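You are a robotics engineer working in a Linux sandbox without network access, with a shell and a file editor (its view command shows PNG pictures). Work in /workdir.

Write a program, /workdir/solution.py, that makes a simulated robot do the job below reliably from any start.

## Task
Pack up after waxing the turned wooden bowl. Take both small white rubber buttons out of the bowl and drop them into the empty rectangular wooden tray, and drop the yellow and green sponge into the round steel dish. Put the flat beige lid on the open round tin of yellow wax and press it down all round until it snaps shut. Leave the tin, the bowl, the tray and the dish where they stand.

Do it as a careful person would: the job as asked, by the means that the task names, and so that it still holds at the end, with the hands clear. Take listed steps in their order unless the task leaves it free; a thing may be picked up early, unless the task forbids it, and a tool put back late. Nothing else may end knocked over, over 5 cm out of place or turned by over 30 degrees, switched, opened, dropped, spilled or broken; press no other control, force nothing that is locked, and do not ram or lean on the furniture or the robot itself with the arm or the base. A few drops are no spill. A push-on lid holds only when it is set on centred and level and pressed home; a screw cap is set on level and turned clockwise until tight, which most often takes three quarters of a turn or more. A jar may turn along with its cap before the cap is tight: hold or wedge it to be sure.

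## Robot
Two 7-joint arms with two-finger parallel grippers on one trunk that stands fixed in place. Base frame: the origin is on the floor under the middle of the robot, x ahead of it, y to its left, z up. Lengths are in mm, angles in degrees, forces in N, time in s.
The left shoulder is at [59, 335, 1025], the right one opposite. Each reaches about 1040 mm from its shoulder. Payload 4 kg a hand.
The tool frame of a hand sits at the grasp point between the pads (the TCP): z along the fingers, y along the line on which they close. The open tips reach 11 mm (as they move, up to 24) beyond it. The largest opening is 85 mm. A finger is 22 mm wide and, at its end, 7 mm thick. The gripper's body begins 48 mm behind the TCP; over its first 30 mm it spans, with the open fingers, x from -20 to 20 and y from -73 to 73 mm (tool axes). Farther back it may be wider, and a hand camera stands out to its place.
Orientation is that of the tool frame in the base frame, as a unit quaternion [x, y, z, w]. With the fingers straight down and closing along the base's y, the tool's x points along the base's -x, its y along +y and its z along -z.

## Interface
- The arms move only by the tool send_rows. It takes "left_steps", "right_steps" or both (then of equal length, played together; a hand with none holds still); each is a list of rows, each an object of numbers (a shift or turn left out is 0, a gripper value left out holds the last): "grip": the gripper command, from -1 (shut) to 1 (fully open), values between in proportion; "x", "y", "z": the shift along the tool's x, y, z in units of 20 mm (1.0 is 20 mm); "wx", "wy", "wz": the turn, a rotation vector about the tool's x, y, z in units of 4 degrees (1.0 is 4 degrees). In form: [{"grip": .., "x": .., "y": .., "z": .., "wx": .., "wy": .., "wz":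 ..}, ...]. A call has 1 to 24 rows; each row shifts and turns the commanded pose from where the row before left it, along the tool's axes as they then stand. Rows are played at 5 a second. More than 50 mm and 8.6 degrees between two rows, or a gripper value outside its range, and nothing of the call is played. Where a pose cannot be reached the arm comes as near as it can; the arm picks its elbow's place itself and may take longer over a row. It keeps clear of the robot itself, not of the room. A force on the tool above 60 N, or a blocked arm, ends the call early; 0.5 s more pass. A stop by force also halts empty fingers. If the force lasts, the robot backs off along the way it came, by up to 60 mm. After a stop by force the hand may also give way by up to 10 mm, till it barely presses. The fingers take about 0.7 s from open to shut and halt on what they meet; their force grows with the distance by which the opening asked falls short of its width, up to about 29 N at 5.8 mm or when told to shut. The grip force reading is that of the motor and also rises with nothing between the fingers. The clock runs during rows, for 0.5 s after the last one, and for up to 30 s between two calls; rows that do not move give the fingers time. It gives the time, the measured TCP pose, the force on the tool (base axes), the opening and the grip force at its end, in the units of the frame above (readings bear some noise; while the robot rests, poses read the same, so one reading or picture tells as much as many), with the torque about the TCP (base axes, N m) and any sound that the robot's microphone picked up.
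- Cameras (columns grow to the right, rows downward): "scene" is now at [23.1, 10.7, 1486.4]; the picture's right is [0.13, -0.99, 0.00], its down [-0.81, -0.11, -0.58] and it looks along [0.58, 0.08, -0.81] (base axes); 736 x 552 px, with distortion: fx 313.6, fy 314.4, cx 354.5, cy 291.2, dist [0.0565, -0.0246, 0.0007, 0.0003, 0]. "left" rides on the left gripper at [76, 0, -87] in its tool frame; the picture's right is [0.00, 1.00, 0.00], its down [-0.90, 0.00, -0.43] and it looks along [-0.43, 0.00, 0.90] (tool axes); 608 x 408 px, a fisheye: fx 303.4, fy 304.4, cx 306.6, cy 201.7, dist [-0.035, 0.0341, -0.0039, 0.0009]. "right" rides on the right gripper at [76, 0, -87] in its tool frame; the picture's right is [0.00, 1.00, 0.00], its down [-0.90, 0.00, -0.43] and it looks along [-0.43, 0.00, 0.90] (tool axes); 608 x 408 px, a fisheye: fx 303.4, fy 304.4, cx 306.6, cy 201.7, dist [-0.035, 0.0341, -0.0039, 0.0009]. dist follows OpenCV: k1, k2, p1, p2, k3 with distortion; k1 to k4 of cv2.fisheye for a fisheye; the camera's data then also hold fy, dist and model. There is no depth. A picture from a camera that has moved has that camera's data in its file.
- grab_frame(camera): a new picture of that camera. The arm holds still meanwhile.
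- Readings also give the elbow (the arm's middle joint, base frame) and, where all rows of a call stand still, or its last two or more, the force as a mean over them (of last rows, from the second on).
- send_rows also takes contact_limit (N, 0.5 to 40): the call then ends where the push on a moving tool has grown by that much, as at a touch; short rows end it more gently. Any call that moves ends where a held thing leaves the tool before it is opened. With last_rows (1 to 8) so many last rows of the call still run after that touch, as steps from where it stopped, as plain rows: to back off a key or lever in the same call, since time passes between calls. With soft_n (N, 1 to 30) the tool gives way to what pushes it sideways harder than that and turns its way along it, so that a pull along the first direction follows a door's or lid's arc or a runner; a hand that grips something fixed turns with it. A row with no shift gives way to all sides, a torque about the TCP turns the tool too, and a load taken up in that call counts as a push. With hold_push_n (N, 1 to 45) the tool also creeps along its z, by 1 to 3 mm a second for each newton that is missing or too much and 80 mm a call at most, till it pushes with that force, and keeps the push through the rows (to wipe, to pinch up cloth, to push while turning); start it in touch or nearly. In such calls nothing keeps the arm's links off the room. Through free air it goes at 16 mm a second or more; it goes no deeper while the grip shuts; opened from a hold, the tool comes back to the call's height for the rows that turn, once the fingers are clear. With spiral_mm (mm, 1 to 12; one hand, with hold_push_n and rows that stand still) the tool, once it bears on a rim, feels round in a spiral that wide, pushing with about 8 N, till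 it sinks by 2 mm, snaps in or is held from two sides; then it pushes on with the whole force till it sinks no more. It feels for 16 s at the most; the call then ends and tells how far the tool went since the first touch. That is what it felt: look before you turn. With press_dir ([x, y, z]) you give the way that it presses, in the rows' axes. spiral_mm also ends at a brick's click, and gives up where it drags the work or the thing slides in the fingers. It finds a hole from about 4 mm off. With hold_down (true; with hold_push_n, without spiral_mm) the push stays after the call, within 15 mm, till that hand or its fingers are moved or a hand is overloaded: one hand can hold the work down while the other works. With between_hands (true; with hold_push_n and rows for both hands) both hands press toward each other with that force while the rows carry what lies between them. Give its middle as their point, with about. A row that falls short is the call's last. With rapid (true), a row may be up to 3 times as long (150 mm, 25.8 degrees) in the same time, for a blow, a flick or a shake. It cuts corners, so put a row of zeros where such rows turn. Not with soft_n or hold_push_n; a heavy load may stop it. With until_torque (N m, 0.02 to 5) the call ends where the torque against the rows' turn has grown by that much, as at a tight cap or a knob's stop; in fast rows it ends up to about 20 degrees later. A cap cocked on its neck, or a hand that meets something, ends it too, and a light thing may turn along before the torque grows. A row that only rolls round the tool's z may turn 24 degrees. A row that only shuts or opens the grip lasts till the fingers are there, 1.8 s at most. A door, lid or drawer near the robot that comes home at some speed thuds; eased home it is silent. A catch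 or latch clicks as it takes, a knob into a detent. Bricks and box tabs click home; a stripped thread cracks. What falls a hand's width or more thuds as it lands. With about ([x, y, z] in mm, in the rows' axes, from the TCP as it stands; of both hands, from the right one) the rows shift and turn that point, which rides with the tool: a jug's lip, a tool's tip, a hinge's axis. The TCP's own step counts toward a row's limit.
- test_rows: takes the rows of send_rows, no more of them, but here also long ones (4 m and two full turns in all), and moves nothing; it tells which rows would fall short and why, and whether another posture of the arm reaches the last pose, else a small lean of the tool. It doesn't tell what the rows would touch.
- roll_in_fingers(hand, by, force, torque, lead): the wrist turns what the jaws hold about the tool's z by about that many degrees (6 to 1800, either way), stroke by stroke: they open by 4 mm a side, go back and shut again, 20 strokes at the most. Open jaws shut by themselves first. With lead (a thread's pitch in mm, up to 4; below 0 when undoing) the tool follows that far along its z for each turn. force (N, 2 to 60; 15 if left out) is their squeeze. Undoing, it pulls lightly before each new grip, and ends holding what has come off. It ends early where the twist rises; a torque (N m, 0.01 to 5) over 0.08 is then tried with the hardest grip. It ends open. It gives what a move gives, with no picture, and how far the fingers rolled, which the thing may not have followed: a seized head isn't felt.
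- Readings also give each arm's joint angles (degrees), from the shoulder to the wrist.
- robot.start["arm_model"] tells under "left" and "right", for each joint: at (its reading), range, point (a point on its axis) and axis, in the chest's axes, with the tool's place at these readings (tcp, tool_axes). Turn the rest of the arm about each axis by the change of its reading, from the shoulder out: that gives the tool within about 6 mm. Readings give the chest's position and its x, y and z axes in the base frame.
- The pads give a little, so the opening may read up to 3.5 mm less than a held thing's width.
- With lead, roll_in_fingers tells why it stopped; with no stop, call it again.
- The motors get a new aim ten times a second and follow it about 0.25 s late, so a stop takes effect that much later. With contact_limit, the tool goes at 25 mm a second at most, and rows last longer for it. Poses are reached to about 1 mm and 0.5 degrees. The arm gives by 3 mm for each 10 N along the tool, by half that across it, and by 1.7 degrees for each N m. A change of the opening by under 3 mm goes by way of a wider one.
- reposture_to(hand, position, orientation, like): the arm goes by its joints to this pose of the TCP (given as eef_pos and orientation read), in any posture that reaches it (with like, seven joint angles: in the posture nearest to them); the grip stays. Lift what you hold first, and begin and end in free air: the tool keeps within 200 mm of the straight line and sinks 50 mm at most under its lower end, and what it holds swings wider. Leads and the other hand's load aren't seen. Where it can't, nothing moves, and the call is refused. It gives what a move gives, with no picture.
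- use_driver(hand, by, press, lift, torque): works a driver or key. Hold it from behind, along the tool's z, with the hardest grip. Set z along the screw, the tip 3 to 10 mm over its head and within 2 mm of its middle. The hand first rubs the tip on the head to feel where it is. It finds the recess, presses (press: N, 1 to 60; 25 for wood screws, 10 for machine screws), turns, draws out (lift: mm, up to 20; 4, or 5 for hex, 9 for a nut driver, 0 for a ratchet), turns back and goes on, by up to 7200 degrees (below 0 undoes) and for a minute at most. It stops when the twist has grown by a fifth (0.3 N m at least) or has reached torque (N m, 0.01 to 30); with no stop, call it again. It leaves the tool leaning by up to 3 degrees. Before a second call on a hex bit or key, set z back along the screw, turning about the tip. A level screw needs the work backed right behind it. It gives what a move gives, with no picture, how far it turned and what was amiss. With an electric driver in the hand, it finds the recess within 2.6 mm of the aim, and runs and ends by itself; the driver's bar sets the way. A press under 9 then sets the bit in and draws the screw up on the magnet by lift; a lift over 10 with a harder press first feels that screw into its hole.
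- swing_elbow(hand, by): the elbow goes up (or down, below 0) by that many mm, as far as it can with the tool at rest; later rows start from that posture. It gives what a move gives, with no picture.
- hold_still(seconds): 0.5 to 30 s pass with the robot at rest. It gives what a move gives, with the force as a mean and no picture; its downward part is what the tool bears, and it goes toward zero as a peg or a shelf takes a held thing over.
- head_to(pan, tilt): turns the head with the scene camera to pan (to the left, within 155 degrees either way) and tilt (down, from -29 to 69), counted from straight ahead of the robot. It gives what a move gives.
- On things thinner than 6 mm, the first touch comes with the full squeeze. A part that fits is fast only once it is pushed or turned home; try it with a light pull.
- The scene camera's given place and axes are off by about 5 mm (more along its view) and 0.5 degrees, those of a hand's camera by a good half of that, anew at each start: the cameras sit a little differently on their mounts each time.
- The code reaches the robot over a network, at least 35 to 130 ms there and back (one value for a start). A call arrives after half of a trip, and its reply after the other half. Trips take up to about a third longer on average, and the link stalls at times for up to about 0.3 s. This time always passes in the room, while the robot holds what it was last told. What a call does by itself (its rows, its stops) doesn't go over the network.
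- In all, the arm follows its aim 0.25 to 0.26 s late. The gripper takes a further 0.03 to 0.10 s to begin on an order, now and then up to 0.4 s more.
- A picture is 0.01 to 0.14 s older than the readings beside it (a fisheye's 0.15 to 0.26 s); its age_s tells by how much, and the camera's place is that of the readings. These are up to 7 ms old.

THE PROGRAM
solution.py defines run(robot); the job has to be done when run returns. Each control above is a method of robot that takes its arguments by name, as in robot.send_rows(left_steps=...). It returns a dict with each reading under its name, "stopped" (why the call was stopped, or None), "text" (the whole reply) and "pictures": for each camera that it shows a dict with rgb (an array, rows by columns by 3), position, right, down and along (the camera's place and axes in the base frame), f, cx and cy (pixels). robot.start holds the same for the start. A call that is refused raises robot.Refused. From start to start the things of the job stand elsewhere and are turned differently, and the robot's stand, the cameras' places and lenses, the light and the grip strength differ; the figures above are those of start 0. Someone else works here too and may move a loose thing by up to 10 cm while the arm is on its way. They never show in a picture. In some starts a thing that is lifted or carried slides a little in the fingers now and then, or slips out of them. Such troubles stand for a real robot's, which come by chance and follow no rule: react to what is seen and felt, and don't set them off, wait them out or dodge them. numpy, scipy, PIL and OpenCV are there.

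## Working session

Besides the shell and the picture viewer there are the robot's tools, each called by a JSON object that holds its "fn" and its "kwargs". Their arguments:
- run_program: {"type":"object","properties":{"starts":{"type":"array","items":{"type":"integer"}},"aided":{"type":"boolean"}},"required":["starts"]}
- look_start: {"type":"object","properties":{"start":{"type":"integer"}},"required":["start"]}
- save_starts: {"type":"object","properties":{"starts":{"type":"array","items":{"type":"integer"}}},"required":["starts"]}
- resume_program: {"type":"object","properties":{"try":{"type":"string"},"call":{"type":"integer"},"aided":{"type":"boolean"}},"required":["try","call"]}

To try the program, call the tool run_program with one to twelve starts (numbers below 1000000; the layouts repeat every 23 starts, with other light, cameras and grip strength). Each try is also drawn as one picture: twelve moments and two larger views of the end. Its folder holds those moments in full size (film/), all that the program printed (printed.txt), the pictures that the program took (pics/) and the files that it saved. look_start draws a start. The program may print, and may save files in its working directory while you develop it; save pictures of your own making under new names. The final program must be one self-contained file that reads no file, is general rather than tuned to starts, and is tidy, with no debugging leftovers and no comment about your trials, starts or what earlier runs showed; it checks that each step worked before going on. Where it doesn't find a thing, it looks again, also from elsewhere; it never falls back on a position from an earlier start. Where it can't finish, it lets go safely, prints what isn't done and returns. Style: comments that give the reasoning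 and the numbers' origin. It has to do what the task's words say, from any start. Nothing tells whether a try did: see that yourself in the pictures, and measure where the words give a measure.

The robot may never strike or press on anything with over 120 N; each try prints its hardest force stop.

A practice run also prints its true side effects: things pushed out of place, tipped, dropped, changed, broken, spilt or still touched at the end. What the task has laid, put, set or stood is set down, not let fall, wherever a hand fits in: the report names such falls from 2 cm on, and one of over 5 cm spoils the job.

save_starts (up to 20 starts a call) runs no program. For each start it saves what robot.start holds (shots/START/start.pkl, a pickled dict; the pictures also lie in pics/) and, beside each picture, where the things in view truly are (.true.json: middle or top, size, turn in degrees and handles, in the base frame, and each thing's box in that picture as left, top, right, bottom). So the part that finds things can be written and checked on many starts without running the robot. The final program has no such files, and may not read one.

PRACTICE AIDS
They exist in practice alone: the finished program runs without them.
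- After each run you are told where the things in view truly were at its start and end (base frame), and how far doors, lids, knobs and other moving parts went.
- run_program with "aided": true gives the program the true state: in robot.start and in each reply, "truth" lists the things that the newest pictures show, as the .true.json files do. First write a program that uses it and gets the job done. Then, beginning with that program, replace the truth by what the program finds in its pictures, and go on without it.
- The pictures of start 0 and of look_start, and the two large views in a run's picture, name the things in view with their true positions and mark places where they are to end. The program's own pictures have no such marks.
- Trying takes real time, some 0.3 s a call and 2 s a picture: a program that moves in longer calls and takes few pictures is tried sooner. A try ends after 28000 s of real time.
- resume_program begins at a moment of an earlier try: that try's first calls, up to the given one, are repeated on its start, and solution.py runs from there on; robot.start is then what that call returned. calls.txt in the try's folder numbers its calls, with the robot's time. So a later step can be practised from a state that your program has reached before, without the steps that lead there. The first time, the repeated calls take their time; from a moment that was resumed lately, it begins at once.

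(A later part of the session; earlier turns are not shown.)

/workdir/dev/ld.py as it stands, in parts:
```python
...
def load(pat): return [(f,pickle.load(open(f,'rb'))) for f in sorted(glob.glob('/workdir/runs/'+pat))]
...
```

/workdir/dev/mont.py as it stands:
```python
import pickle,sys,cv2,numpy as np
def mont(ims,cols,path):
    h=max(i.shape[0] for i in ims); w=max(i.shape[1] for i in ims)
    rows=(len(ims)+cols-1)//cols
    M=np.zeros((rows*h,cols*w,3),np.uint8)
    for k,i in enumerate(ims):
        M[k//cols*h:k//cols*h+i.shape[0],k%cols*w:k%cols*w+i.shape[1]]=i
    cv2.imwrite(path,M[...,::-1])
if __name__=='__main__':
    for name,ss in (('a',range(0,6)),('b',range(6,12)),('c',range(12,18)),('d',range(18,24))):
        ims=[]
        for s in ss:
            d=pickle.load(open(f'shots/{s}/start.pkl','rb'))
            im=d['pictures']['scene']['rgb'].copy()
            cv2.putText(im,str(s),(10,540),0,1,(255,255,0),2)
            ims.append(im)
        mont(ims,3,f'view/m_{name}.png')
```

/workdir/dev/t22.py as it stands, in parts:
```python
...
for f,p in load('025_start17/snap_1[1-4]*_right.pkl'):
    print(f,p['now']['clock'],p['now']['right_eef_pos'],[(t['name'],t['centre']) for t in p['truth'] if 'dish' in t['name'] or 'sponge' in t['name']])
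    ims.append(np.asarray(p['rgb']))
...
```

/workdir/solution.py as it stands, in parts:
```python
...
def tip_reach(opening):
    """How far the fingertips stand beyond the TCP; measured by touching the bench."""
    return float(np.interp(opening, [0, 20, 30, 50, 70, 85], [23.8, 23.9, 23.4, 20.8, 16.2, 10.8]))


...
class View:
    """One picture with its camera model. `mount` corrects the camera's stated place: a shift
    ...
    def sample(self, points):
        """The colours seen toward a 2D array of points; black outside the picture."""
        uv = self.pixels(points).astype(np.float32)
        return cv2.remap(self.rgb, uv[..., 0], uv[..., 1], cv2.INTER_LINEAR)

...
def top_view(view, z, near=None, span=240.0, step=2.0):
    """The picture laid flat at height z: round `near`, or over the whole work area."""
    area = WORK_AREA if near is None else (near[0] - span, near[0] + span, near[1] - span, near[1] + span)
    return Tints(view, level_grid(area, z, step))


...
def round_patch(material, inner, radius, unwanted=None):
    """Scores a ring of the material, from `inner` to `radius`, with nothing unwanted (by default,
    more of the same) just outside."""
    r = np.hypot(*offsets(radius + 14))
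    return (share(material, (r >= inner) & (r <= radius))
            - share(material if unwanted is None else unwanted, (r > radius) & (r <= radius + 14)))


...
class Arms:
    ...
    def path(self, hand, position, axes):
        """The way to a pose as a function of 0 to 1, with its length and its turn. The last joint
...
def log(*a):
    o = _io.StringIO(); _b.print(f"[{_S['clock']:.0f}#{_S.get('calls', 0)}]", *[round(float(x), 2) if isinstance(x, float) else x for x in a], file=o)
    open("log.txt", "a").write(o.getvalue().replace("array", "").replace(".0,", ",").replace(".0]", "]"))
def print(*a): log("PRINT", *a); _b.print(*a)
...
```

{"fn": "run_program", "kwargs": {"starts": [26,27,28,29,30,31,32,33], "aided": true}}

```text
start 26: the program ran to its end; ended at 349 s after 244 calls; force stops 0; side effects: none; picture: runs/033_start26/film.png
truly, at the start (base frame, mm): tin of beeswax polish middle [609.0, -129.0, 927.0], turned -87.0 degrees; rubber gripping button middle [728.0, 130.0, 874.0], turned -90.0 degrees; button tray middle [627.0, 396.0, 863.0], turned 160.0 degrees; rubber gripping button middle [772.0, 130.0, 874.0], turned -90.0 degrees; waxing sponge middle [750.0, 82.0, 870.0]; steel parts dish middle [830.0, -170.0, 873.0], turned -90.0 degrees; cherry bowl blank middle [630.0, -150.0, 882.0], turned -90.0 degrees; wax tin lid middle [580.0, -340.0, 855.0], turned -90.0 degrees
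truly, at the end (base frame, mm): tin of beeswax polish middle [610.0, -129.0, 927.0], turned -85.0 degrees; rubber gripping button middle [653.0, 387.0, 872.0], turned -39.0 degrees; button tray middle [627.0, 396.0, 863.0], turned 160.0 degrees; rubber gripping button middle [578.0, 401.0, 864.0], turned 21.0 degrees; waxing sponge middle [830.0, -169.0, 867.0]; steel parts dish middle [830.0, -170.0, 873.0], turned -90.0 degrees; drilled plywood strip middle [600.0, -600.0, 858.0], turned -90.0 degrees
truly, parts that move: tool drawer slides from 0 (shut) to 330 (open) mm: 0 at the start, 0 to 0 on the way, 0 at the end; third plywood jaw slides from 0 (shut) to 18 (open) mm: 0 at the start, 0 to 0 on the way, 0 at the end; fourth plywood jaw slides from 0 (shut) to 18 (open) mm: -0 at the start, -0 to -0 on the way, -0 at the end; second plywood jaw slides from 0 (shut) to 18 (open) mm: 0 at the start, 0 to 0 on the way, 0 at the end; first plywood jaw slides from 0 (shut) to 18 (open) mm: 0 at the start, 0 to 0 on the way, 0 at the end; fixings drawer slides from 0 (shut) to 330 (open) mm: 0 at the start, 0 to 0 on the way, 0 at the end; drill table slides from 0 (shut) to 32 (open) mm: 0 at the start, 0 to 0 on the way, 0 at the end; drill spindle turns from 0 (shut) to 360 (open) degrees: 0 at the start, 0 to 0 on the way, 0 at the end

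start 27: the program ran to its end; ended at 508 s after 380 calls; force stops 0; side effects: none; picture: runs/033_start27/film.png
truly, at the start (base frame, mm): tin of beeswax polish middle [674.0, -77.0, 927.0], turned 9.0 degrees; rubber gripping button middle [778.0, 180.0, 874.0], turned -90.0 degrees; button tray middle [635.0, 584.0, 863.0], turned -107.0 degrees; rubber gripping button middle [822.0, 180.0, 874.0], turned -90.0 degrees; waxing sponge middle [800.0, 132.0, 870.0]; steel parts dish middle [858.0, -71.0, 873.0], turned 81.0 degrees; drilled plywood strip middle [650.0, -550.0, 858.0], turned -90.0 degrees
truly, at the end (base frame, mm): tin of beeswax polish middle [673.0, -74.0, 927.0], turned 8.0 degrees; rubber gripping button middle [626.0, 555.0, 872.0], turned 3.0 degrees; button tray middle [636.0, 584.0, 863.0], turned -107.0 degrees; rubber gripping button middle [629.0, 601.0, 864.0], turned 112.0 degrees; waxing sponge middle [856.0, -42.0, 867.0]; steel parts dish middle [858.0, -71.0, 873.0], turned 81.0 degrees; drilled plywood strip middle [650.0, -550.0, 858.0], turned -90.0 degrees
truly, parts that move: tool drawer slides from 0 (shut) to 330 (open) mm: 0 at the start, 0 to 0 on the way, 0 at the end; third plywood jaw slides from 0 (shut) to 18 (open) mm: 0 at the start, 0 to 0 on the way, 0 at the end; fourth plywood jaw slides from 0 (shut) to 18 (open) mm: -0 at the start, -0 to -0 on the way, -0 at the end; second plywood jaw slides from 0 (shut) to 18 (open) mm: 0 at the start, 0 to 0 on the way, 0 at the end; first plywood jaw slides from 0 (shut) to 18 (open) mm: 0 at the start, 0 to 0 on the way, 0 at the end; fixings drawer slides from 0 (shut) to 330 (open) mm: 0 at the start, 0 to 0 on the way, 0 at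 the end; drill stop button slides from 0 (shut) to 3 (open) mm: -0 at the start, -0 to -0 on the way, -0 at the end; drill spindle turns from 0 (shut) to 360 (open) degrees: 0 at the start, 0 to 0 on the way, 0 at the end
Trying again with the sponge: a move ended early: stopped in row 3 (right hand): the held thing left the tool; the commanded pose is now the measured one.
Trying again with the lid: the lid is not to be seen.

start 28: the program ran to its end; ended at 367 s after 258 calls; force stops 0; side effects: none; picture: runs/033_start28/film.png
truly, at the start (base frame, mm): tin of beeswax polish middle [628.0, -96.0, 927.0], turned -147.0 degrees; rubber gripping button middle [728.0, 180.0, 874.0], turned -90.0 degrees; button tray middle [692.0, 447.0, 863.0], turned -1.0 degrees; rubber gripping button middle [772.0, 180.0, 874.0], turned -90.0 degrees; waxing sponge middle [750.0, 132.0, 870.0]; steel parts dish middle [830.0, -120.0, 873.0], turned -90.0 degrees; drilled plywood strip middle [600.0, -550.0, 858.0], turned -90.0 degrees
truly, at the end (base frame, mm): tin of beeswax polish middle [629.0, -94.0, 927.0], turned -146.0 degrees; rubber gripping button middle [663.0, 447.0, 872.0], turned -27.0 degrees; button tray middle [692.0, 447.0, 863.0], turned -1.0 degrees; rubber gripping button middle [709.0, 434.0, 864.0], turned -33.0 degrees; waxing sponge middle [817.0, -145.0, 867.0]; steel parts dish middle [830.0, -120.0, 873.0], turned -90.0 degrees; drilled plywood strip middle [600.0, -550.0, 858.0], turned -90.0 degrees
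truly, parts that move: tool drawer slides from 0 (shut) to 330 (open) mm: 0 at the start, 0 to 0 on the way, 0 at the end; third plywood jaw slides from 0 (shut) to 18 (open) mm: 0 at the start, 0 to 0 on the way, 0 at the end; fourth plywood jaw slides from 0 (shut) to 18 (open) mm: -0 at the start, -0 to -0 on the way, -0 at the end; press ram slides from 0 (shut) to 29 (open) mm: 0 at the start, 0 to 0 on the way, 0 at the end; second plywood jaw slides from 0 (shut) to 18 (open) mm: 0 at the start, 0 to 0 on the way, 0 at the end; first plywood jaw slides from 0 (shut) to 18 (open) mm: 0 at the start, 0 to 0 on the way, 0 at the end; fixings drawer slides from 0 (shut) to 330 (open) mm: 0 at the start, 0 to 0 on the way, 0 at the end; drill stop button slides from 0 (shut) to 3 (open) mm: -0 at the start, -0 to -0 on the way, -0 at the end

start 29: the program ran to its end; ended at 347 s after 236 calls; force stops 0; side effects: none; picture: runs/033_start29/film.png
truly, at the start (base frame, mm): tin of beeswax polish middle [650.0, -146.0, 927.0], turned -10.0 degrees; rubber gripping button middle [728.0, 130.0, 874.0], turned -90.0 degrees; button tray middle [691.0, 347.0, 863.0], turned 21.0 degrees; rubber gripping button middle [772.0, 130.0, 874.0], turned -90.0 degrees; waxing sponge middle [750.0, 82.0, 870.0]; steel parts dish middle [818.0, -197.0, 873.0], turned 83.0 degrees; turned cherry bowl middle [750.0, 100.0, 882.0], turned -90.0 degrees; cherry bowl blank middle [630.0, -150.0, 882.0], turned -90.0 degrees; wax tin lid middle [580.0, -340.0, 855.0], turned -90.0 degrees
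truly, at the end (base frame, mm): tin of beeswax polish middle [647.0, -148.0, 927.0], turned -10.0 degrees; rubber gripping button middle [665.0, 334.0, 872.0], turned -3.0 degrees; button tray middle [691.0, 347.0, 863.0], turned 21.0 degrees; rubber gripping button middle [716.0, 358.0, 872.0], turned -14.0 degrees; waxing sponge middle [814.0, -192.0, 867.0]; steel parts dish middle [818.0, -197.0, 873.0], turned 83.0 degrees; drilled plywood strip middle [600.0, -600.0, 858.0], turned -90.0 degrees
truly, parts that move: tool drawer slides from 0 (shut) to 330 (open) mm: 0 at the start, 0 to 0 on the way, 0 at the end; third plywood jaw slides from 0 (shut) to 18 (open) mm: 0 at the start, 0 to 0 on the way, 0 at the end; fourth plywood jaw slides from 0 (shut) to 18 (open) mm: -0 at the start, -0 to -0 on the way, -0 at the end; press ram slides from 0 (shut) to 29 (open) mm: 0 at the start, 0 to 0 on the way, 0 at the end; second plywood jaw slides from 0 (shut) to 18 (open) mm: 0 at the start, 0 to 0 on the way, 0 at the end; fixings drawer slides from 0 (shut) to 330 (open) mm: 0 at the start, 0 to 0 on the way, 0 at the end; drill stop button slides from 0 (shut) to 3 (open) mm: -0 at the start, -0 to -0 on the way, -0 at the end; drill table slides from 0 (shut) to 32 (open) mm: 0 at the start, 0 to 0 on the way, 0 at the end

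start 30: the program ran to its end; ended at 360 s after 231 calls; force stops 0; side effects: none; picture: runs/033_start30/film.png
truly, at the start (base frame, mm): tin of beeswax polish middle [601.0, -139.0, 927.0], turned 73.0 degrees; rubber gripping button middle [678.0, 130.0, 874.0], turned -90.0 degrees; button tray middle [559.0, 512.0, 863.0], turned 49.0 degrees; rubber gripping button middle [722.0, 130.0, 874.0], turned -90.0 degrees; waxing sponge middle [700.0, 82.0, 870.0]; steel parts dish middle [780.0, -170.0, 873.0], turned -90.0 degrees; cherry bowl blank middle [580.0, -150.0, 882.0], turned -90.0 degrees; wax tin lid middle [530.0, -340.0, 855.0], turned -90.0 degrees
truly, at the end (base frame, mm): tin of beeswax polish middle [601.0, -137.0, 927.0], turned 73.0 degrees; rubber gripping button middle [539.0, 490.0, 872.0], turned -24.0 degrees; button tray middle [559.0, 512.0, 863.0], turned 49.0 degrees; rubber gripping button middle [578.0, 535.0, 872.0], turned 28.0 degrees; waxing sponge middle [783.0, -169.0, 867.0]; steel parts dish middle [780.0, -170.0, 873.0], turned -90.0 degrees; drilled plywood strip middle [550.0, -600.0, 858.0], turned -90.0 degrees
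truly, parts that move: tool drawer slides from 0 (shut) to 330 (open) mm: 0 at the start, 0 to 0 on the way, 0 at the end; third plywood jaw slides from 0 (shut) to 18 (open) mm: 0 at the start, 0 to 0 on the way, 0 at the end; fourth plywood jaw slides from 0 (shut) to 18 (open) mm: -0 at the start, -0 to -0 on the way, -0 at the end; press ram slides from 0 (shut) to 29 (open) mm: 0 at the start, 0 to 0 on the way, 0 at the end; second plywood jaw slides from 0 (shut) to 18 (open) mm: 0 at the start, 0 to 0 on the way, 0 at the end; fixings drawer slides from 0 (shut) to 330 (open) mm: 0 at the start, 0 to 0 on the way, 0 at the end; drill stop button slides from 0 (shut) to 3 (open) mm: -0 at the start, -0 to -0 on the way, -0 at the end; drill spindle turns from 0 (shut) to 360 (open) degrees: 0 at the start, 0 to 0 on the way, 0 at the end

start 31: the program ran to its end; ended at 363 s after 251 calls; force stops 0; side effects: none; picture: runs/033_start31/film.png
truly, at the start (base frame, mm): tin of beeswax polish middle [654.0, -157.0, 927.0], turned 162.0 degrees; rubber gripping button middle [728.0, 130.0, 874.0], turned -90.0 degrees; button tray middle [559.0, 380.0, 863.0], turned 70.0 degrees; rubber gripping button middle [772.0, 130.0, 874.0], turned -90.0 degrees; waxing sponge middle [750.0, 82.0, 870.0]; steel parts dish middle [812.0, -211.0, 873.0], turned -95.0 degrees; cherry bowl blank middle [630.0, -150.0, 882.0], turned -90.0 degrees; wax tin lid middle [580.0, -340.0, 855.0], turned -90.0 degrees
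truly, at the end (base frame, mm): tin of beeswax polish middle [654.0, -160.0, 927.0], turned 162.0 degrees; rubber gripping button middle [547.0, 353.0, 872.0], turned -21.0 degrees; button tray middle [559.0, 380.0, 863.0], turned 70.0 degrees; rubber gripping button middle [567.0, 410.0, 872.0], turned 4.0 degrees; waxing sponge middle [811.0, -205.0, 867.0]; steel parts dish middle [812.0, -211.0, 873.0], turned -95.0 degrees; drilled plywood strip middle [600.0, -600.0, 858.0], turned -90.0 degrees
truly, parts that move: tool drawer slides from 0 (shut) to 330 (open) mm: 0 at the start, 0 to 0 on the way, 0 at the end; third plywood jaw slides from 0 (shut) to 18 (open) mm: 0 at the start, 0 to 0 on the way, 0 at the end; fourth plywood jaw slides from 0 (shut) to 18 (open) mm: -0 at the start, -0 to -0 on the way, -0 at the end; press ram slides from 0 (shut) to 29 (open) mm: 0 at the start, 0 to 0 on the way, 0 at the end; second plywood jaw slides from 0 (shut) to 18 (open) mm: 0 at the start, 0 to 0 on the way, 0 at the end; first plywood jaw slides from 0 (shut) to 18 (open) mm: 0 at the start, 0 to 0 on the way, 0 at the end; fixings drawer slides from 0 (shut) to 330 (open) mm: 0 at the start, 0 to 0 on the way, 0 at the end; slotted anvil plate turns from 0 (shut) to 270 (open) degrees: 0 at the start, 0 to 0 on the way, 0 at the end

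start 32: the program ran to its end; ended at 401 s after 262 calls; force stops 0; side effects: none; picture: runs/033_start32/film.png
truly, at the start (base frame, mm): tin of beeswax polish middle [596.0, -142.0, 927.0], turned 62.0 degrees; rubber gripping button middle [678.0, 130.0, 874.0], turned -90.0 degrees; button tray middle [607.0, 406.0, 863.0], turned 96.0 degrees; rubber gripping button middle [722.0, 130.0, 874.0], turned -90.0 degrees; waxing sponge middle [700.0, 82.0, 870.0]; steel parts dish middle [765.0, -149.0, 873.0], turned 165.0 degrees; cherry bowl blank middle [580.0, -150.0, 882.0], turned -90.0 degrees; wax tin lid middle [530.0, -340.0, 855.0], turned -90.0 degrees; turned cherry bowl middle [700.0, 100.0, 882.0], turned -90.0 degrees
truly, at the end (base frame, mm): tin of beeswax polish middle [595.0, -149.0, 927.0], turned 62.0 degrees; rubber gripping button middle [612.0, 376.0, 872.0], turned -37.0 degrees; button tray middle [608.0, 406.0, 863.0], turned 96.0 degrees; rubber gripping button middle [606.0, 439.0, 872.0], turned 24.0 degrees; waxing sponge middle [762.0, -150.0, 867.0]; steel parts dish middle [765.0, -149.0, 873.0], turned 165.0 degrees; drilled plywood strip middle [550.0, -600.0, 858.0], turned -90.0 degrees
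truly, parts that move: tool drawer slides from 0 (shut) to 330 (open) mm: 0 at the start, 0 to 0 on the way, 0 at the end; third plywood jaw slides from 0 (shut) to 18 (open) mm: 0 at the start, 0 to 0 on the way, 0 at the end; fourth plywood jaw slides from 0 (shut) to 18 (open) mm: -0 at the start, -0 to -0 on the way, -0 at the end; press ram slides from 0 (shut) to 29 (open) mm: 0 at the start, 0 to 0 on the way, 0 at the end; second plywood jaw slides from 0 (shut) to 18 (open) mm: 0 at the start, 0 to 0 on the way, 0 at the end; first plywood jaw slides from 0 (shut) to 18 (open) mm: 0 at the start, 0 to 0 on the way, 0 at the end; fixings drawer slides from 0 (shut) to 330 (open) mm: 0 at the start, 0 to 0 on the way, 0 at the end; drill stop button slides from 0 (shut) to 3 (open) mm: -0 at the start, -0 to -0 on the way, -0 at the end

start 33: the program ran to its end; ended at 371 s after 242 calls; force stops 0; side effects: none; picture: runs/033_start33/film.png
truly, at the start (base frame, mm): tin of beeswax polish middle [675.0, -82.0, 927.0], turned -27.0 degrees; rubber gripping button middle [778.0, 180.0, 874.0], turned -90.0 degrees; button tray middle [603.0, 400.0, 863.0], turned 83.0 degrees; rubber gripping button middle [822.0, 180.0, 874.0], turned -90.0 degrees; waxing sponge middle [800.0, 132.0, 870.0]; steel parts dish middle [882.0, -151.0, 873.0], turned 179.0 degrees; drilled plywood strip middle [650.0, -550.0, 858.0], turned -90.0 degrees
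truly, at the end (base frame, mm): tin of beeswax polish middle [669.0, -82.0, 927.0], turned -27.0 degrees; rubber gripping button middle [601.0, 370.0, 872.0], turned -14.0 degrees; button tray middle [603.0, 400.0, 863.0], turned 83.0 degrees; rubber gripping button middle [626.0, 431.0, 864.0], turned -45.0 degrees; waxing sponge middle [876.0, -151.0, 867.0]; steel parts dish middle [882.0, -151.0, 873.0], turned 179.0 degrees; drilled plywood strip middle [650.0, -550.0, 858.0], turned -90.0 degrees
truly, parts that move: tool drawer slides from 0 (shut) to 330 (open) mm: 0 at the start, 0 to 0 on the way, 0 at the end; third plywood jaw slides from 0 (shut) to 18 (open) mm: 0 at the start, 0 to 0 on the way, 0 at the end; fourth plywood jaw slides from 0 (shut) to 18 (open) mm: -0 at the start, -0 to -0 on the way, -0 at the end; second plywood jaw slides from 0 (shut) to 18 (open) mm: 0 at the start, 0 to 0 on the way, 0 at the end; first plywood jaw slides from 0 (shut) to 18 (open) mm: 0 at the start, 0 to 0 on the way, 0 at the end; fixings drawer slides from 0 (shut) to 330 (open) mm: 0 at the start, 0 to 0 on the way, 0 at the end; press ram slides from 0 (shut) to 29 (open) mm: 0 at the start, 0 to 0 on the way, 0 at the end; finishing drawer slides from 0 (shut) to 330 (open) mm: 0 at the start, 0 to 0 on the way, 0 at the end
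```

```bash
cd /workdir && grep -E "PRINT|STOP|NOTE|inspect|MOVED" runs/033*/log.txt | sed 's/.log.txt//' | cut -c10-230
```

```text
start26:[264#189] STOP 189 stopped in row 4 (right hand): the held thing left the tool; the commanded pose is now the measured one
start26:[279#197] inspect [ 606.7 -130.   942. ] (([ 606.6, -128.4,  945.4]), ([ 4.9, -0.5])) [([608, -128, 927], 0), ([607, -128, 941], 6)]
start26:[291#208] inspect [ 610.7 -128.   942. ] (([ 610.2, -129. ,  942.3]), ([-0.1, -0.4])) [([610, -128, 927], 0), ([611, -128, 937], 0)]
start26:[295#210] NOTE 210 heard: snap
start26:[344#242] inspect [ 610.7 -128.   942. ] (([ 610.3, -129.9,  941.1]), ([-0.2, -0.1])) [([610, -129, 927], 0), ([610, -129, 936], 0)]
start27:[195#125] STOP 125 stopped in row 3 (right hand): the held thing left the tool; the commanded pose is now the measured one
start27:[196#126] PRINT Trying again with the sponge: a move ended early: stopped in row 3 (right hand): the held thing left the tool; the commanded pose is now the measured one.
start27:[294#202] inspect [671.6 -76.3 942. ] (([669.3, -76.4, 945.9]), ([ 4.4, -2.6])) [([672, -76, 927], 0), ([670, -75, 941], 5)]
start27:[307#213] inspect [675.6 -78.3 942. ] (([673. , -78.4, 942.6]), ([-0.2,  0.2])) [([674, -77, 927], 0), ([674, -77, 937], 0)]
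start27:[312#215] NOTE 215 heard: snap
start27:[361#247] inspect None None [([672, -75, 927], 0), ([672, -75, 936], 0)]
start27:[440#335] PRINT Trying again with the lid: the lid is not to be seen.
start27:[447#342] inspect [673.4 -76.3 942. ] (([670.8, -76.7, 941.4]), ([-0.1,  0.4])) [([672, -75, 927], 0), ([672, -75, 936], 0)]
start27:[502#378] inspect [675.4 -74.3 942. ] (([672.4, -75.3, 941.1]), ([-0.7,  0.4])) [([673, -74, 927], 0), ([673, -74, 936], 0)]
start28:[262#180] MOVED wax tin lid [ 579. -289. 1023.] -> [ 627.  -96. 1021.] since 255.7 hands [251, 157]
start28:[295#211] inspect [625.4 -92.8 942. ] (([625.8, -91.4, 946.2]), ([ 0.3, -5.8])) [([627, -95, 927], 0), ([627, -93, 941], 6)]
start28:[309#222] inspect [627.4 -94.8 942. ] (([625.9, -95. , 942.8]), ([-0.1, -0.2])) [([627, -96, 927], 0), ([627, -96, 937], 0)]
start28:[314#224] NOTE 224 heard: snap
start28:[362#256] inspect [629.4 -92.8 942. ] (([627.6, -92.9, 941.9]), ([ 0.4, -0.1])) [([629, -94, 927], 0), ([629, -94, 936], 0)]
start29:[261#179] MOVED wax tin lid [ 579. -340. 1023.] -> [ 649. -149. 1023.] since 255.0 hands [253, 165]
start29:[288#200] inspect [ 649.1 -143.9  942. ] (([ 647. , -144.7,  942.4]), ([-0.2, -0.4])) [([648, -145, 927], 0), ([648, -145, 937], 0)]
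start29:[293#202] NOTE 202 heard: snap
start29:[342#234] inspect [ 647.1 -147.9  942. ] (([ 646. , -147.7,  941.3]), ([-0.4, -0.6])) [([647, -148, 927], 0), ([647, -148, 936], 0)]
start30:[274#177] MOVED wax tin lid [ 530. -342. 1023.] -> [ 600. -141. 1024.] since 267.2 hands [263, 174]
start30:[299#195] inspect [ 600.  -137.4  942. ] (([ 598. , -138.3,  943. ]), ([ 0.3, -0.4])) [([599, -138, 927], 0), ([599, -138, 937], 0)]
start30:[303#197] NOTE 197 heard: snap
start30:[354#229] inspect [ 602.  -137.4  942. ] (([ 599.5, -137.4,  941.7]), ([ 0.3, -0.3])) [([601, -137, 927], 0), ([601, -137, 936], 0)]
start31:[256#177] MOVED wax tin lid [ 581. -341. 1023.] -> [ 654. -158. 1023.] since 250.3 hands [247, 161]
start31:[288#204] inspect [ 653.  -156.6  942. ] (([ 652.6, -153.5,  945.2]), ([ 2.4, -5.2])) [([652, -155, 927], 0), ([652, -155, 940], 6)]
start31:[304#215] MOVED tin of beeswax polish [ 652. -155.  927.] -> [ 654. -159.  927.] since 288.3 hands [863, 74]
start31:[304#215] inspect [ 655.  -158.6  942. ] (([ 655.1, -158. ,  942.5]), ([-0.1, -0.4])) [([654, -159, 927], 0), ([654, -159, 937], 0)]
start31:[308#217] NOTE 217 heard: snap
start31:[358#249] inspect [ 657.  -158.6  942. ] (([ 654.8, -158.8,  941.2]), ([-0.3, -0.2])) [([654, -160, 927], 0), ([654, -160, 936], 0)]
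start32:[290#188] MOVED wax tin lid [ 530. -341. 1022.] -> [ 594. -145. 1021.] since 283.3 hands [256, 167]
start32:[323#215] inspect [ 592.7 -143.3  942. ] (([ 593.1, -141.2,  945.3]), ([ 2.5, -5. ])) [([595, -141, 927], 0), ([594, -141, 940], 6)]
start32:[339#226] MOVED tin of beeswax polish [ 595. -141.  927.] -> [ 597. -146.  927.] since 322.7 hands [830, 74]
start32:[339#226] inspect [ 596.7 -147.3  942. ] (([ 596.1, -147.5,  942.8]), ([ 0.2, -0.1])) [([597, -146, 927], 0), ([597, -147, 937], 0)]
start32:[344#228] NOTE 228 heard: snap
start32:[395#260] inspect [ 594.7 -149.3  942. ] (([ 594.5, -149.8,  941.4]), ([-0.2, -0.4])) [([595, -149, 927], 0), ([595, -149, 936], 0)]
start33:[307#205] inspect [673.7 -81.5 942. ] (([673.7, -82.1, 942.4]), ([-0.3,  0. ])) [([673, -81, 927], 0), ([673, -81, 937], 0)]
start33:[312#207] NOTE 207 heard: snap
start33:[365#240] MOVED tin of beeswax polish [673. -81. 927.] -> [669. -82. 927.] since 306.7 hands [806, 73]
start33:[365#240] MOVED wax tin lid [673. -81. 937.] -> [669. -82. 936.] since 306.7 hands [803, 66]
start33:[365#240] inspect [669.7 -81.5 942. ] (([669.6, -82.7, 941.2]), ([-0.2, -0.3])) [([669, -82, 927], 0), ([669, -82, 936], 0)]
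```

```bash
cd /workdir && cut -c1-260 runs/033_start27/log.txt; ls runs/033_start27 | tr '\n' ' '
```

```text
[47#23] mount left [-1.7 -2.6 -5.2 -0.2 -0.1  0.2] [674.7 -76.9 939. ] 0.15 [([674, -77, 927], 0)]
[56#31] plan [776.9 185.9 895.3] (-72.19032433390511, ([  7.6, -23.8,   0. ])) 37.0 [779.  179.5 891. ] (19, 19, 34.0) [([778, 180, 874], 0), ([822, 180, 874], 0)] [([800, 132, 870], None)]
[70#36] at [ 0.1 -0.8 -0.9] [0.4 0.1 0.1]
[71#37] gripped 18.8 38.8 [-0.1  0.5  0.4]
[86#44] set [-0.4  0.3 -0.3] (21.22285256202673, ([23.3,  9. ,  0. ])) 18.8 39.0
[96#54] there [(([627. , 554.4, 889. ]), 34.0)] [([626, 555, 872], 0), ([822, 180, 874], 0)] [([800, 132, 870], None)]
[104#63] plan [817.9 179.4 892.5] (-91.5307797575803, ([16. , -0.4,  0. ])) 63.0 [822.3 179.3 891. ] (19, 19, 34.0) [([626, 555, 872], 0), ([822, 180, 874], 0)] [([800, 132, 870], None)]
[116#68] at [-0.3  0.7 -0.2] [-0.1 -0.4 -0.5]
[117#69] gripped 19.4 39.0 [ 0.2 -0.6  0.6]
[131#76] set [ 1.3  0.5 -0.3] (25.332174913564554, ([-6.8, 14.5,  0. ])) 18.8 38.4
[141#86] there [(([627.8, 598.1, 874. ]), 19.0), (([627.3, 554.6, 889. ]), 34.0)] [([626, 555, 872], 0), ([629, 601, 864], 83)] [([800, 132, 870], None)]
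[169#106] mount right [ 1.1 -3.   9.6 -0.2  0.  -0.3] [673.9 -78.  939. ] 0.21 [([674, -77, 927], 0)]
[177#114] plan [794.2 130.4 892.1] (-0.34082667320429416, ([34.8,  8.3,  0. ])) 66.0 [801. 132. 883.] (54, 40, 26.0) [([626, 555, 872], 0), ([629, 601, 864], 83)] [([800, 132, 870], None)]
[187#119] at [-0.8 -0.3 -0.1] [-0.3  1.   0.1]
[188#120] gripped 26.6 4.4 [-0.7 -0.9  3.9]
[195#125] STOP 125 stopped in row 3 (right hand): the held thing left the tool; the commanded pose is now the measured one
[196#126] PRINT Trying again with the sponge: a move ended early: stopped in row 3 (right hand): the held thing left the tool; the commanded pose is now the measured one.
[218#147] tin [673.9 -78.  939. ] [673.6 -78.3 939. ] [([674, -77, 927], 0)]
[237#159] line 125.0 lid [ 630. -292.  850.] [ 630.2 -291.7  860. ] [([630, -290, 855], 0)]
[241#161] left touch [ 0.7  0.1 -1.8]
[243#162] right touch [-0.5  0.1 -0.8]
[245#165] bias -3.6 [0.1 0.7 0. ]
[250#169]   held [ 630.8 -293.2  871. ] [ 3.5 -3.7] sag 7.65 [([631, -292, 866], 4)] [ 37.  51. -13.  78.   0.   8. 104.] [ -6.  47. -13.  66.  11.  67. 118.]
[252#172]   held [ 631.6 -294.1  875. ] [-1.2  1.6] sag -3.09 [([631, -292, 870], 2)] [ 37.  50. -13.  77.   0.   9. 103.] [ -6.  47. -13.  66.  11.  67. 118.]
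[255#175]   held [ 631.2 -294.   873.4] [ 0.3 -0.2] sag 0.52 [([630, -292, 868], 0)] [ 37.  50. -13.  77.   0.   8. 103.] [ -6.  47. -13.  66.  11.  67. 118.]
[260#178]   held [ 630.6 -294.  1028.9] [-0.2  0.6] sag -0.97 [([630, -292, 1024], 0)] [ 37.  40. -13.  66.   2.  30. 100.] [ -6.  43. -14.  46.  10.  92. 120.]
[267#181] wax [673.6 -78.3 939. ] None [674.2 -76.6 939. ] [([674, -77, 927], 0)]
[268#183]   held [674.  -81.8 998.5] [ 0.2 -2. ] sag 3.05 [([674, -80, 993], 2)] [ -8.  48. -48.  72.  -2.  42. 146.] [ 16.  56. -10.  23.   9. 101.  85.]
[270#186]   held [673.8 -81.8 999.6] [-0.6 -0.5] sag 0.43 [([673, -80, 995], 1)] [ -8.  48. -48.  71.  -2.  43. 146.] [ 16.  56.  -9.  23.   9. 101.  84.]
[273#189]   held [674.6 -81.4 956.2] [-1.3  0.4] sag -1.02 [([674, -79, 951], 1)] [ -9.  52. -49.  74.  -2.  38. 149.] [ 16.  55. -10.  33.   9.  92.  84.]
[276#192]   held [673.5 -78.  950.5] [-1.3 -0.2] sag -0.25 [([673, -76, 945], 1)] [-10.  52. -49.  75.  -2.  37. 149.] [ 16.  55. -10.  34.   9.  91.  83.]
[294#202] inspect [671.6 -76.3 942. ] (([669.3, -76.4, 945.9]), ([ 4.4, -2.6])) [([672, -76, 927], 0), ([670, -75, 941], 5)]
[307#213] inspect [675.6 -78.3 942. ] (([673. , -78.4, 942.6]), ([-0.2,  0.2])) [([674, -77, 927], 0), ([674, -77, 937], 0)]
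[312#215] NOTE 215 heard: snap
[312#215]   press [700.8 -78.9 941.8] [-3.6 -1.7 15.7] {'heard', 'snap'}
[319#219]   press [644.7 -77.5 940.7] [-4.1 -2.3 18.7] {'heard', 'snap'}
[326#223]   press [687.6 -54.3 941.7] [-3.1 -2.6 17.6] {'heard', 'snap'}
[333#227]   press [ 659.5 -102.8  940.6] [-4.1 -1.7 17.6] {'heard', 'snap'}
[340#231]   press [658.5 -54.4 941.1] [-3.1 -1.6 17.2] {'heard', 'snap'}
[347#235]   press [ 687.2 -102.3  941.4] [-3.6 -1.8 18.1] {'heard', 'snap'}
[354#239]   press [672.6 -79.2 941.1] [-3.  -2.9 17.2] {'heard', 'snap'}
[361#247] inspect None None [([672, -75, 927], 0), ([672, -75, 936], 0)]
[364#251] tin [673.6 -78.3 939. ] [671.4 -76.3 939. ] [([672, -75, 927], 0)]
[440#335] PRINT Trying again with the lid: the lid is not to be seen.
[447#342] inspect [673.4 -76.3 942. ] (([670.8, -76.7, 941.4]), ([-0.1,  0.4])) [([672, -75, 927], 0), ([672, -75, 936], 0)]
[452#344]   press [698.2 -77.4 941.8] [-2.6 -1.4 17.5] {'heard', 'snap'}
[460#349]   press [643.6 -76.6 940.8] [-4.1 -1.5 17.6] {'heard', 'snap'}
[467#353]   press [683.5 -52.2 941.7] [-2.7 -0.9 17.7] {'heard', 'snap'}
[474#358]   press [ 657.5 -102.2  940.7] [-1.7 -1.9 17.7] {'heard', 'snap'}
[481#362]   press [657.3 -51.7 941. ] [-2.4  0.  19.4] {'heard', 'snap'}
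[488#366]   press [ 685.5 -100.1  941.2] [-5.1 -1.2 17.9] {'heard', 'snap'}
[495#370]   press [670.1 -76.4 941. ] [-3.4 -2.  19.1] {'heard', 'snap'}
[502#378] inspect [675.4 -74.3 942. ] (([672.4, -75.3, 941.1]), ([-0.7,  0.4])) [([673, -74, 927], 0), ([673, -74, 936], 0)]
calls.txt film film.png log.txt pics printed.txt snap_005_scene.pkl snap_009_left.pkl snap_012_left.pkl snap_016_left.pkl snap_020_left.pkl snap_023_left.pkl snap_027_left.pkl snap_031_left.pkl snap_041_left.pkl snap_050_left.pkl snap_054_left.pkl snap_059_left.pkl snap_063_left.pkl snap_073_left.pkl snap_082_left.pkl snap_086_left.pkl snap_092_right.pkl snap_095_right.pkl snap_099_right.pkl snap_103_right.pkl snap_106_right.pkl snap_110_right.pkl snap_114_right.pkl snap_124_right.pkl snap_130_right.pkl snap_134_right.pkl snap_139_right.pkl snap_143_right.pkl snap_147_right.pkl snap_150_right.pkl snap_159_right.pkl snap_165_right.pkl snap_169_right.pkl snap_172_right.pkl snap_175_right.pkl snap_178_right.pkl snap_181_left.pkl snap_183_right.pkl snap_186_right.pkl snap_189_right.pkl snap_192_right.pkl snap_202_right.pkl snap_213_right.pkl snap_247_right.pkl snap_251_right.pkl snap_254_right.pkl snap_257_right.pkl snap_260_right.pkl snap_263_right.pkl snap_267_scene.pkl snap_270_scene.pkl snap_273_scene.pkl snap_276_scene.pkl snap_279_scene.pkl snap_282_right.pkl snap_285_right.pkl snap_288_right.pkl snap_291_right.pkl snap_295_scene.pkl snap_298_scene.pkl snap_301_scene.pkl snap_304_scene.pkl snap_307_scene.pkl snap_310_right.pkl snap_313_right.pkl snap_316_right.pkl snap_319_right.pkl snap_323_scene.pkl snap_326_scene.pkl snap_329_scene.pkl snap_332_scene.pkl snap_335_scene.pkl snap_342_right.pkl snap_378_right.pkl solution.py 
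```

```bash
cd /workdir && cat dev/t25.py dev/ld.py dev/sub.py; python3 dev/t25.py 3 'runs/033_start27/snap_124*' 'runs/033_start27/snap_130*' 'runs/033_start27/snap_143*' 'runs/033_start27/snap_213*' 'runs/033_start27/snap_247*' 'runs/033_start27/snap_342*'; sed -n 119,130p runs/033_start27/calls.txt | cut -c1-250
```

```text
import sys; sys.path.insert(0,'/workdir/dev'); sys.path.insert(0,'/workdir')
from ld import *
ims=[]
for n in sys.argv[2:]:
    for f,p in load(n):
        im=np.asarray(p['rgb']).copy() if 0 else p['rgb'].copy()
        import cv2; cv2.putText(im,f[-26:-4],(5,20),0,.6,(255,255,0),2); ims.append(im)
mont(ims,int(sys.argv[1]),'view/a.png')
import pickle,glob,sys
sys.path.insert(0,'/workdir/dev')
from mont import mont
def load(pat): return [(f,pickle.load(open(f,'rb'))) for f in sorted(glob.glob('/workdir/runs/'+pat))]
def tr(pic,name): return [t for t in pic['truth'] if name in t['name']]
def sub(f,*pairs):
    s=open(f).read()
    for a,b in zip(pairs[::2],pairs[1::2]):
        assert a in s,(f,a)
        s=s.replace(a,b,1)
    open(f,'w').write(s)
def cut(f,a,b,new):
    s=open(f).read(); i=s.index(a); j=s.index(b,i) if b else len(s)
    open(f,'w').write(s[:i]+new+s[j:])
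119 186.6 s send_rows
120 187.8 s send_rows
121 189.5 s send_rows
122 192.1 s send_rows
123 193.2 s hold_still
124 193.2 s grab_frame
125 194.8 s send_rows
126 195.9 s hold_still
127 198.1 s send_rows
128 200.6 s send_rows
129 201.7 s hold_still
130 201.8 s grab_frameTraceback (most recent call last):
  File "/workdir/dev/t25.py", line 8, in <module>
    mont(ims,int(sys.argv[1]),'view/a.png')
    ~~~~^^^^^^^^^^^^^^^^^^^^^^^^^^^^^^^^^^^
  File "/workdir/dev/mont.py", line 3, in mont
    h=max(i.shape[0] for i in ims); w=max(i.shape[1] for i in ims)
ValueError: max() iterable argument is empty
```

View /workdir/view/a.png

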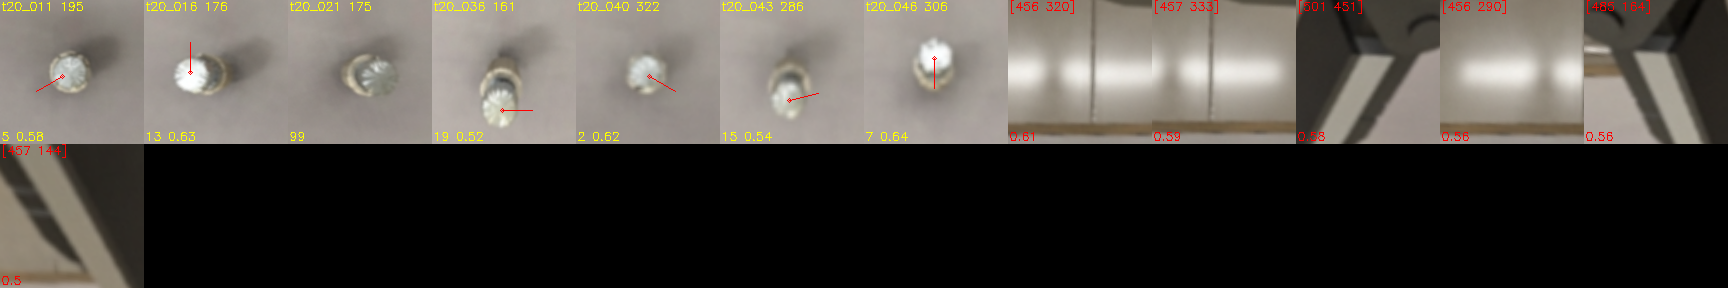

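```bash
cd /workdir && python3 dev/t25.py 3 '033_start27/snap_124*' '033_start27/snap_130*' '033_start27/snap_143*' '033_start27/snap_213*' '033_start27/snap_247*' '033_start27/snap_342*'
```

```text
(no output)
```

View /workdir/view/a.png

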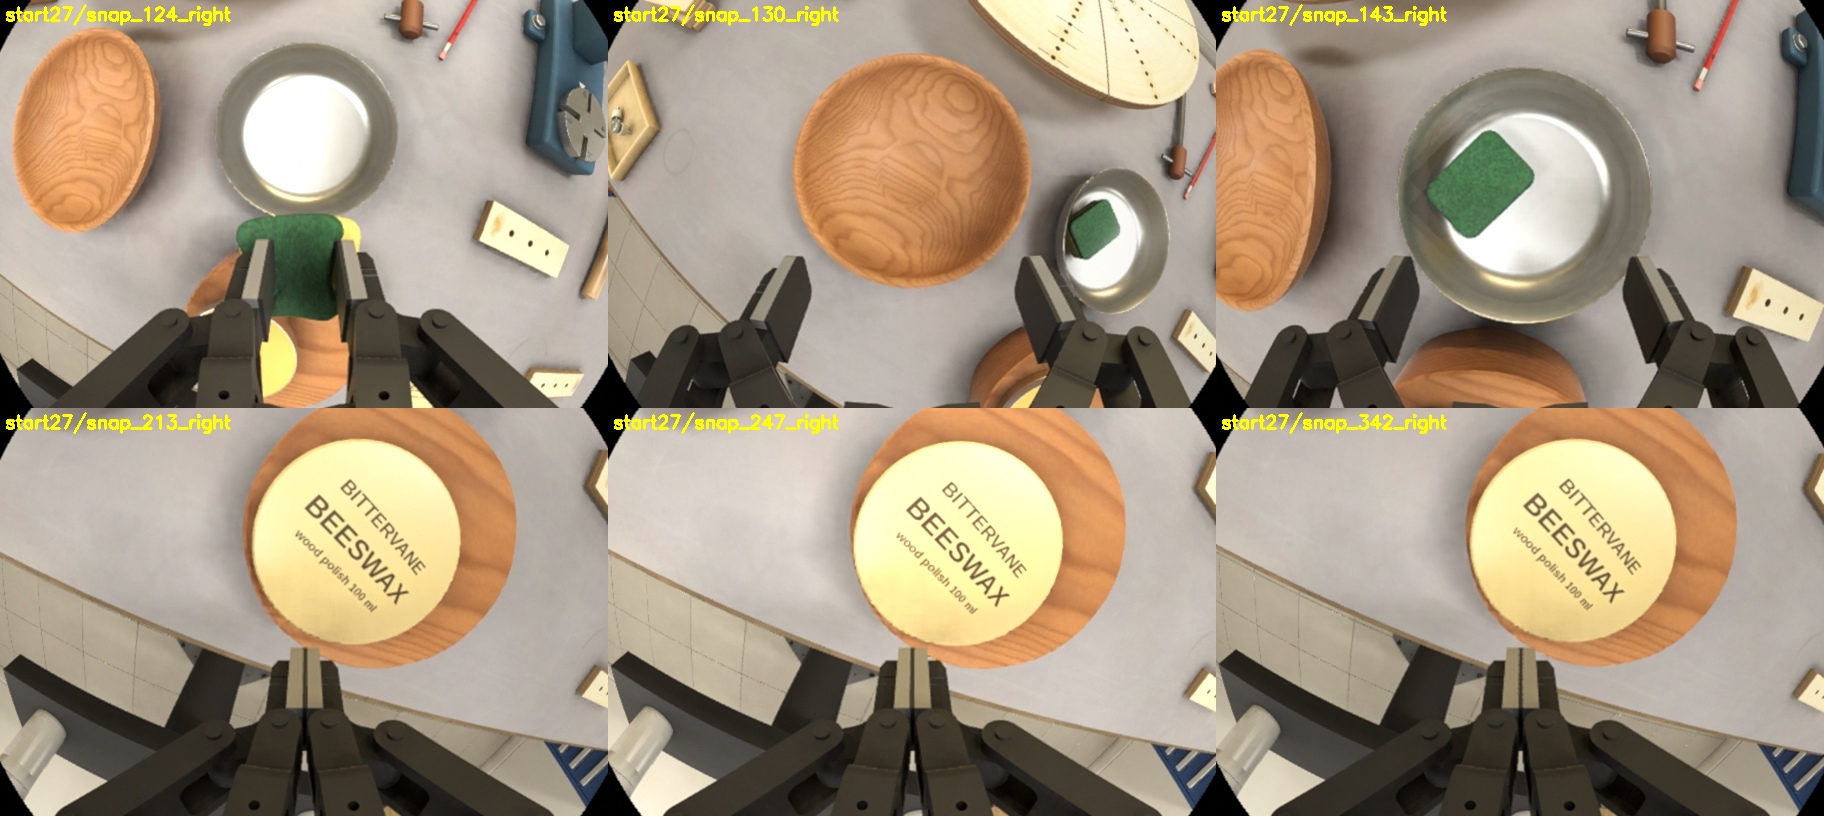

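```bash
cd /workdir && cat > dev/t30.py <<'EOF'
import sys,re,glob,pickle; sys.path.insert(0,'/workdir/dev'); sys.path.insert(0,'/workdir')
import numpy as np, cv2
import solution as S
from mont import mont
rows=[]; ims=[]
for lg in sorted(glob.glob('/workdir/runs/0[23][0-9]_start*/log.txt')):
    d=lg[:-8]
    if int(d.split('/')[-1][:3])<26: continue
    for m in re.finditer(r'\[\d+#(\d+)\] inspect',open(lg).read()):
        f=f'{d}/snap_{int(m.group(1)):03d}_right.pkl'
        try: p=pickle.load(open(f,'rb'))
        except Exception: continue
        v=S.View(p,grey=None)
        # guess: where the hand aims
        now=p['now']; ax=S.Rotation.from_quat(now['right_orientation']).as_matrix(); near=np.array(now['right_eef_pos'])+ax@(45,25,S.tip_reach(0)+17)
        flat=S.top_view(v,S.LID_ON_Z,near)
        brass=flat.beige|flat.wax
        sc=S.round_patch(brass,0.6*S.LID_RADIUS,S.LID_RADIUS,brass)
        c=np.unravel_index(sc.argmax(),sc.shape); r=np.linalg.norm(flat.points[...,:2]-flat.points[c][:2],axis=-1)
        inn=(r<44)&(r>28); out=(r>49)&(r<61)
        rows.append((sc.max(),f[14:],brass[inn].mean(),brass[out].mean(),v.grey.round(),np.percentile(flat.red[inn],[10,50,90]).round(2),np.percentile(flat.yellow[inn],[10,50,90]).round(2),np.percentile(flat.red[out],[10,50,90]).round(2),np.percentile(flat.yellow[out],[10,50,90]).round(2)))
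        ims.append((sc.max(),np.hstack([v.sample(flat.points)[70:170,70:170].astype(np.uint8),np.repeat(brass[70:170,70:170,None],3,2).astype(np.uint8)*255])))
np.set_printoptions(precision=2)
rows.sort(key=lambda r:r[0])
for r in rows[:14]: print('%.2f %s in %.2f out %.2f'%r[:4],*r[4:])
print(len(rows), np.percentile([r[0] for r in rows],[10,25,50]))
ims.sort(key=lambda r:r[0]); mont([cv2.resize(i,None,fx=2,fy=2) for _,i in ims[:12]],4,'view/a.png')
EOF
python3 dev/t30.py
```

```text
0.59 033_start27/snap_247_right.pkl in 0.66 out 0.02 [203. 195. 187.] [0.05 0.05 0.07] [0.14 0.28 0.36] [0.   0.33 0.37] [0.01 0.4  0.44]
0.74 030_start24/snap_424_right.pkl in 0.86 out 0.01 [128. 131. 134.] [0.17 0.2  0.26] [0.37 0.73 0.87] [-0.    0.35  0.38] [-0.01  0.39  0.43]
0.77 030_start20/snap_517_right.pkl in 0.90 out 0.01 [176. 170. 166.] [0.1  0.16 0.2 ] [0.39 0.67 0.84] [0.01 0.34 0.38] [0.01 0.4  0.44]
0.77 030_start22/snap_477_right.pkl in 0.93 out 0.01 [155. 155. 162.] [0.16 0.19 0.21] [0.38 0.7  0.85] [0.02 0.36 0.38] [0.03 0.39 0.43]
0.77 029_start49/snap_250_right.pkl in 0.92 out 0.03 [133. 128. 136.] [0.08 0.09 0.1 ] [0.3  0.34 0.39] [-0.    0.35  0.39] [-0.02  0.36  0.42]
0.78 030_start23/snap_322_right.pkl in 0.92 out 0.02 [139. 140. 149.] [0.17 0.2  0.22] [0.37 0.69 0.83] [0.35 0.37 0.39] [0.37 0.4  0.43]
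0.81 029_start49/snap_216_right.pkl in 0.95 out 0.01 [142. 137. 145.] [0.07 0.09 0.1 ] [0.29 0.35 0.39] [0.   0.36 0.39] [-0.02  0.38  0.42]
0.82 033_start27/snap_202_right.pkl in 1.00 out 0.11 [184. 176. 169.] [0.05 0.06 0.1 ] [0.25 0.33 0.37] [0.01 0.33 0.37] [0.01 0.4  0.45]
0.82 029_start44/snap_227_right.pkl in 0.96 out 0.02 [143. 140. 142.] [0.06 0.09 0.1 ] [0.26 0.34 0.38] [-0.    0.34  0.38] [-0.01  0.38  0.44]
0.82 029_start54/snap_231_right.pkl in 0.99 out 0.03 [190. 186. 193.] [0.05 0.06 0.1 ] [0.27 0.33 0.37] [-0.    0.33  0.37] [-0.01  0.37  0.42]
0.82 030_start25/snap_267_right.pkl in 0.98 out 0.01 [148. 131. 128.] [0.16 0.19 0.2 ] [0.57 0.76 0.89] [0.09 0.36 0.39] [0.09 0.41 0.44]
0.82 033_start27/snap_378_right.pkl in 0.88 out 0.01 [193. 184. 177.] [0.05 0.05 0.09] [0.18 0.3  0.36] [-0.    0.33  0.37] [0.01 0.4  0.44]
0.83 033_start29/snap_234_right.pkl in 0.99 out 0.03 [166. 154. 157.] [0.04 0.07 0.1 ] [0.27 0.34 0.37] [-0.    0.34  0.38] [-0.    0.4   0.44]
0.83 029_start44/snap_193_right.pkl in 0.99 out 0.02 [145. 142. 143.] [0.06 0.09 0.1 ] [0.26 0.34 0.38] [-0.    0.34  0.39] [-0.01  0.38  0.44]
72 [0.82 0.85 0.9 ]
```

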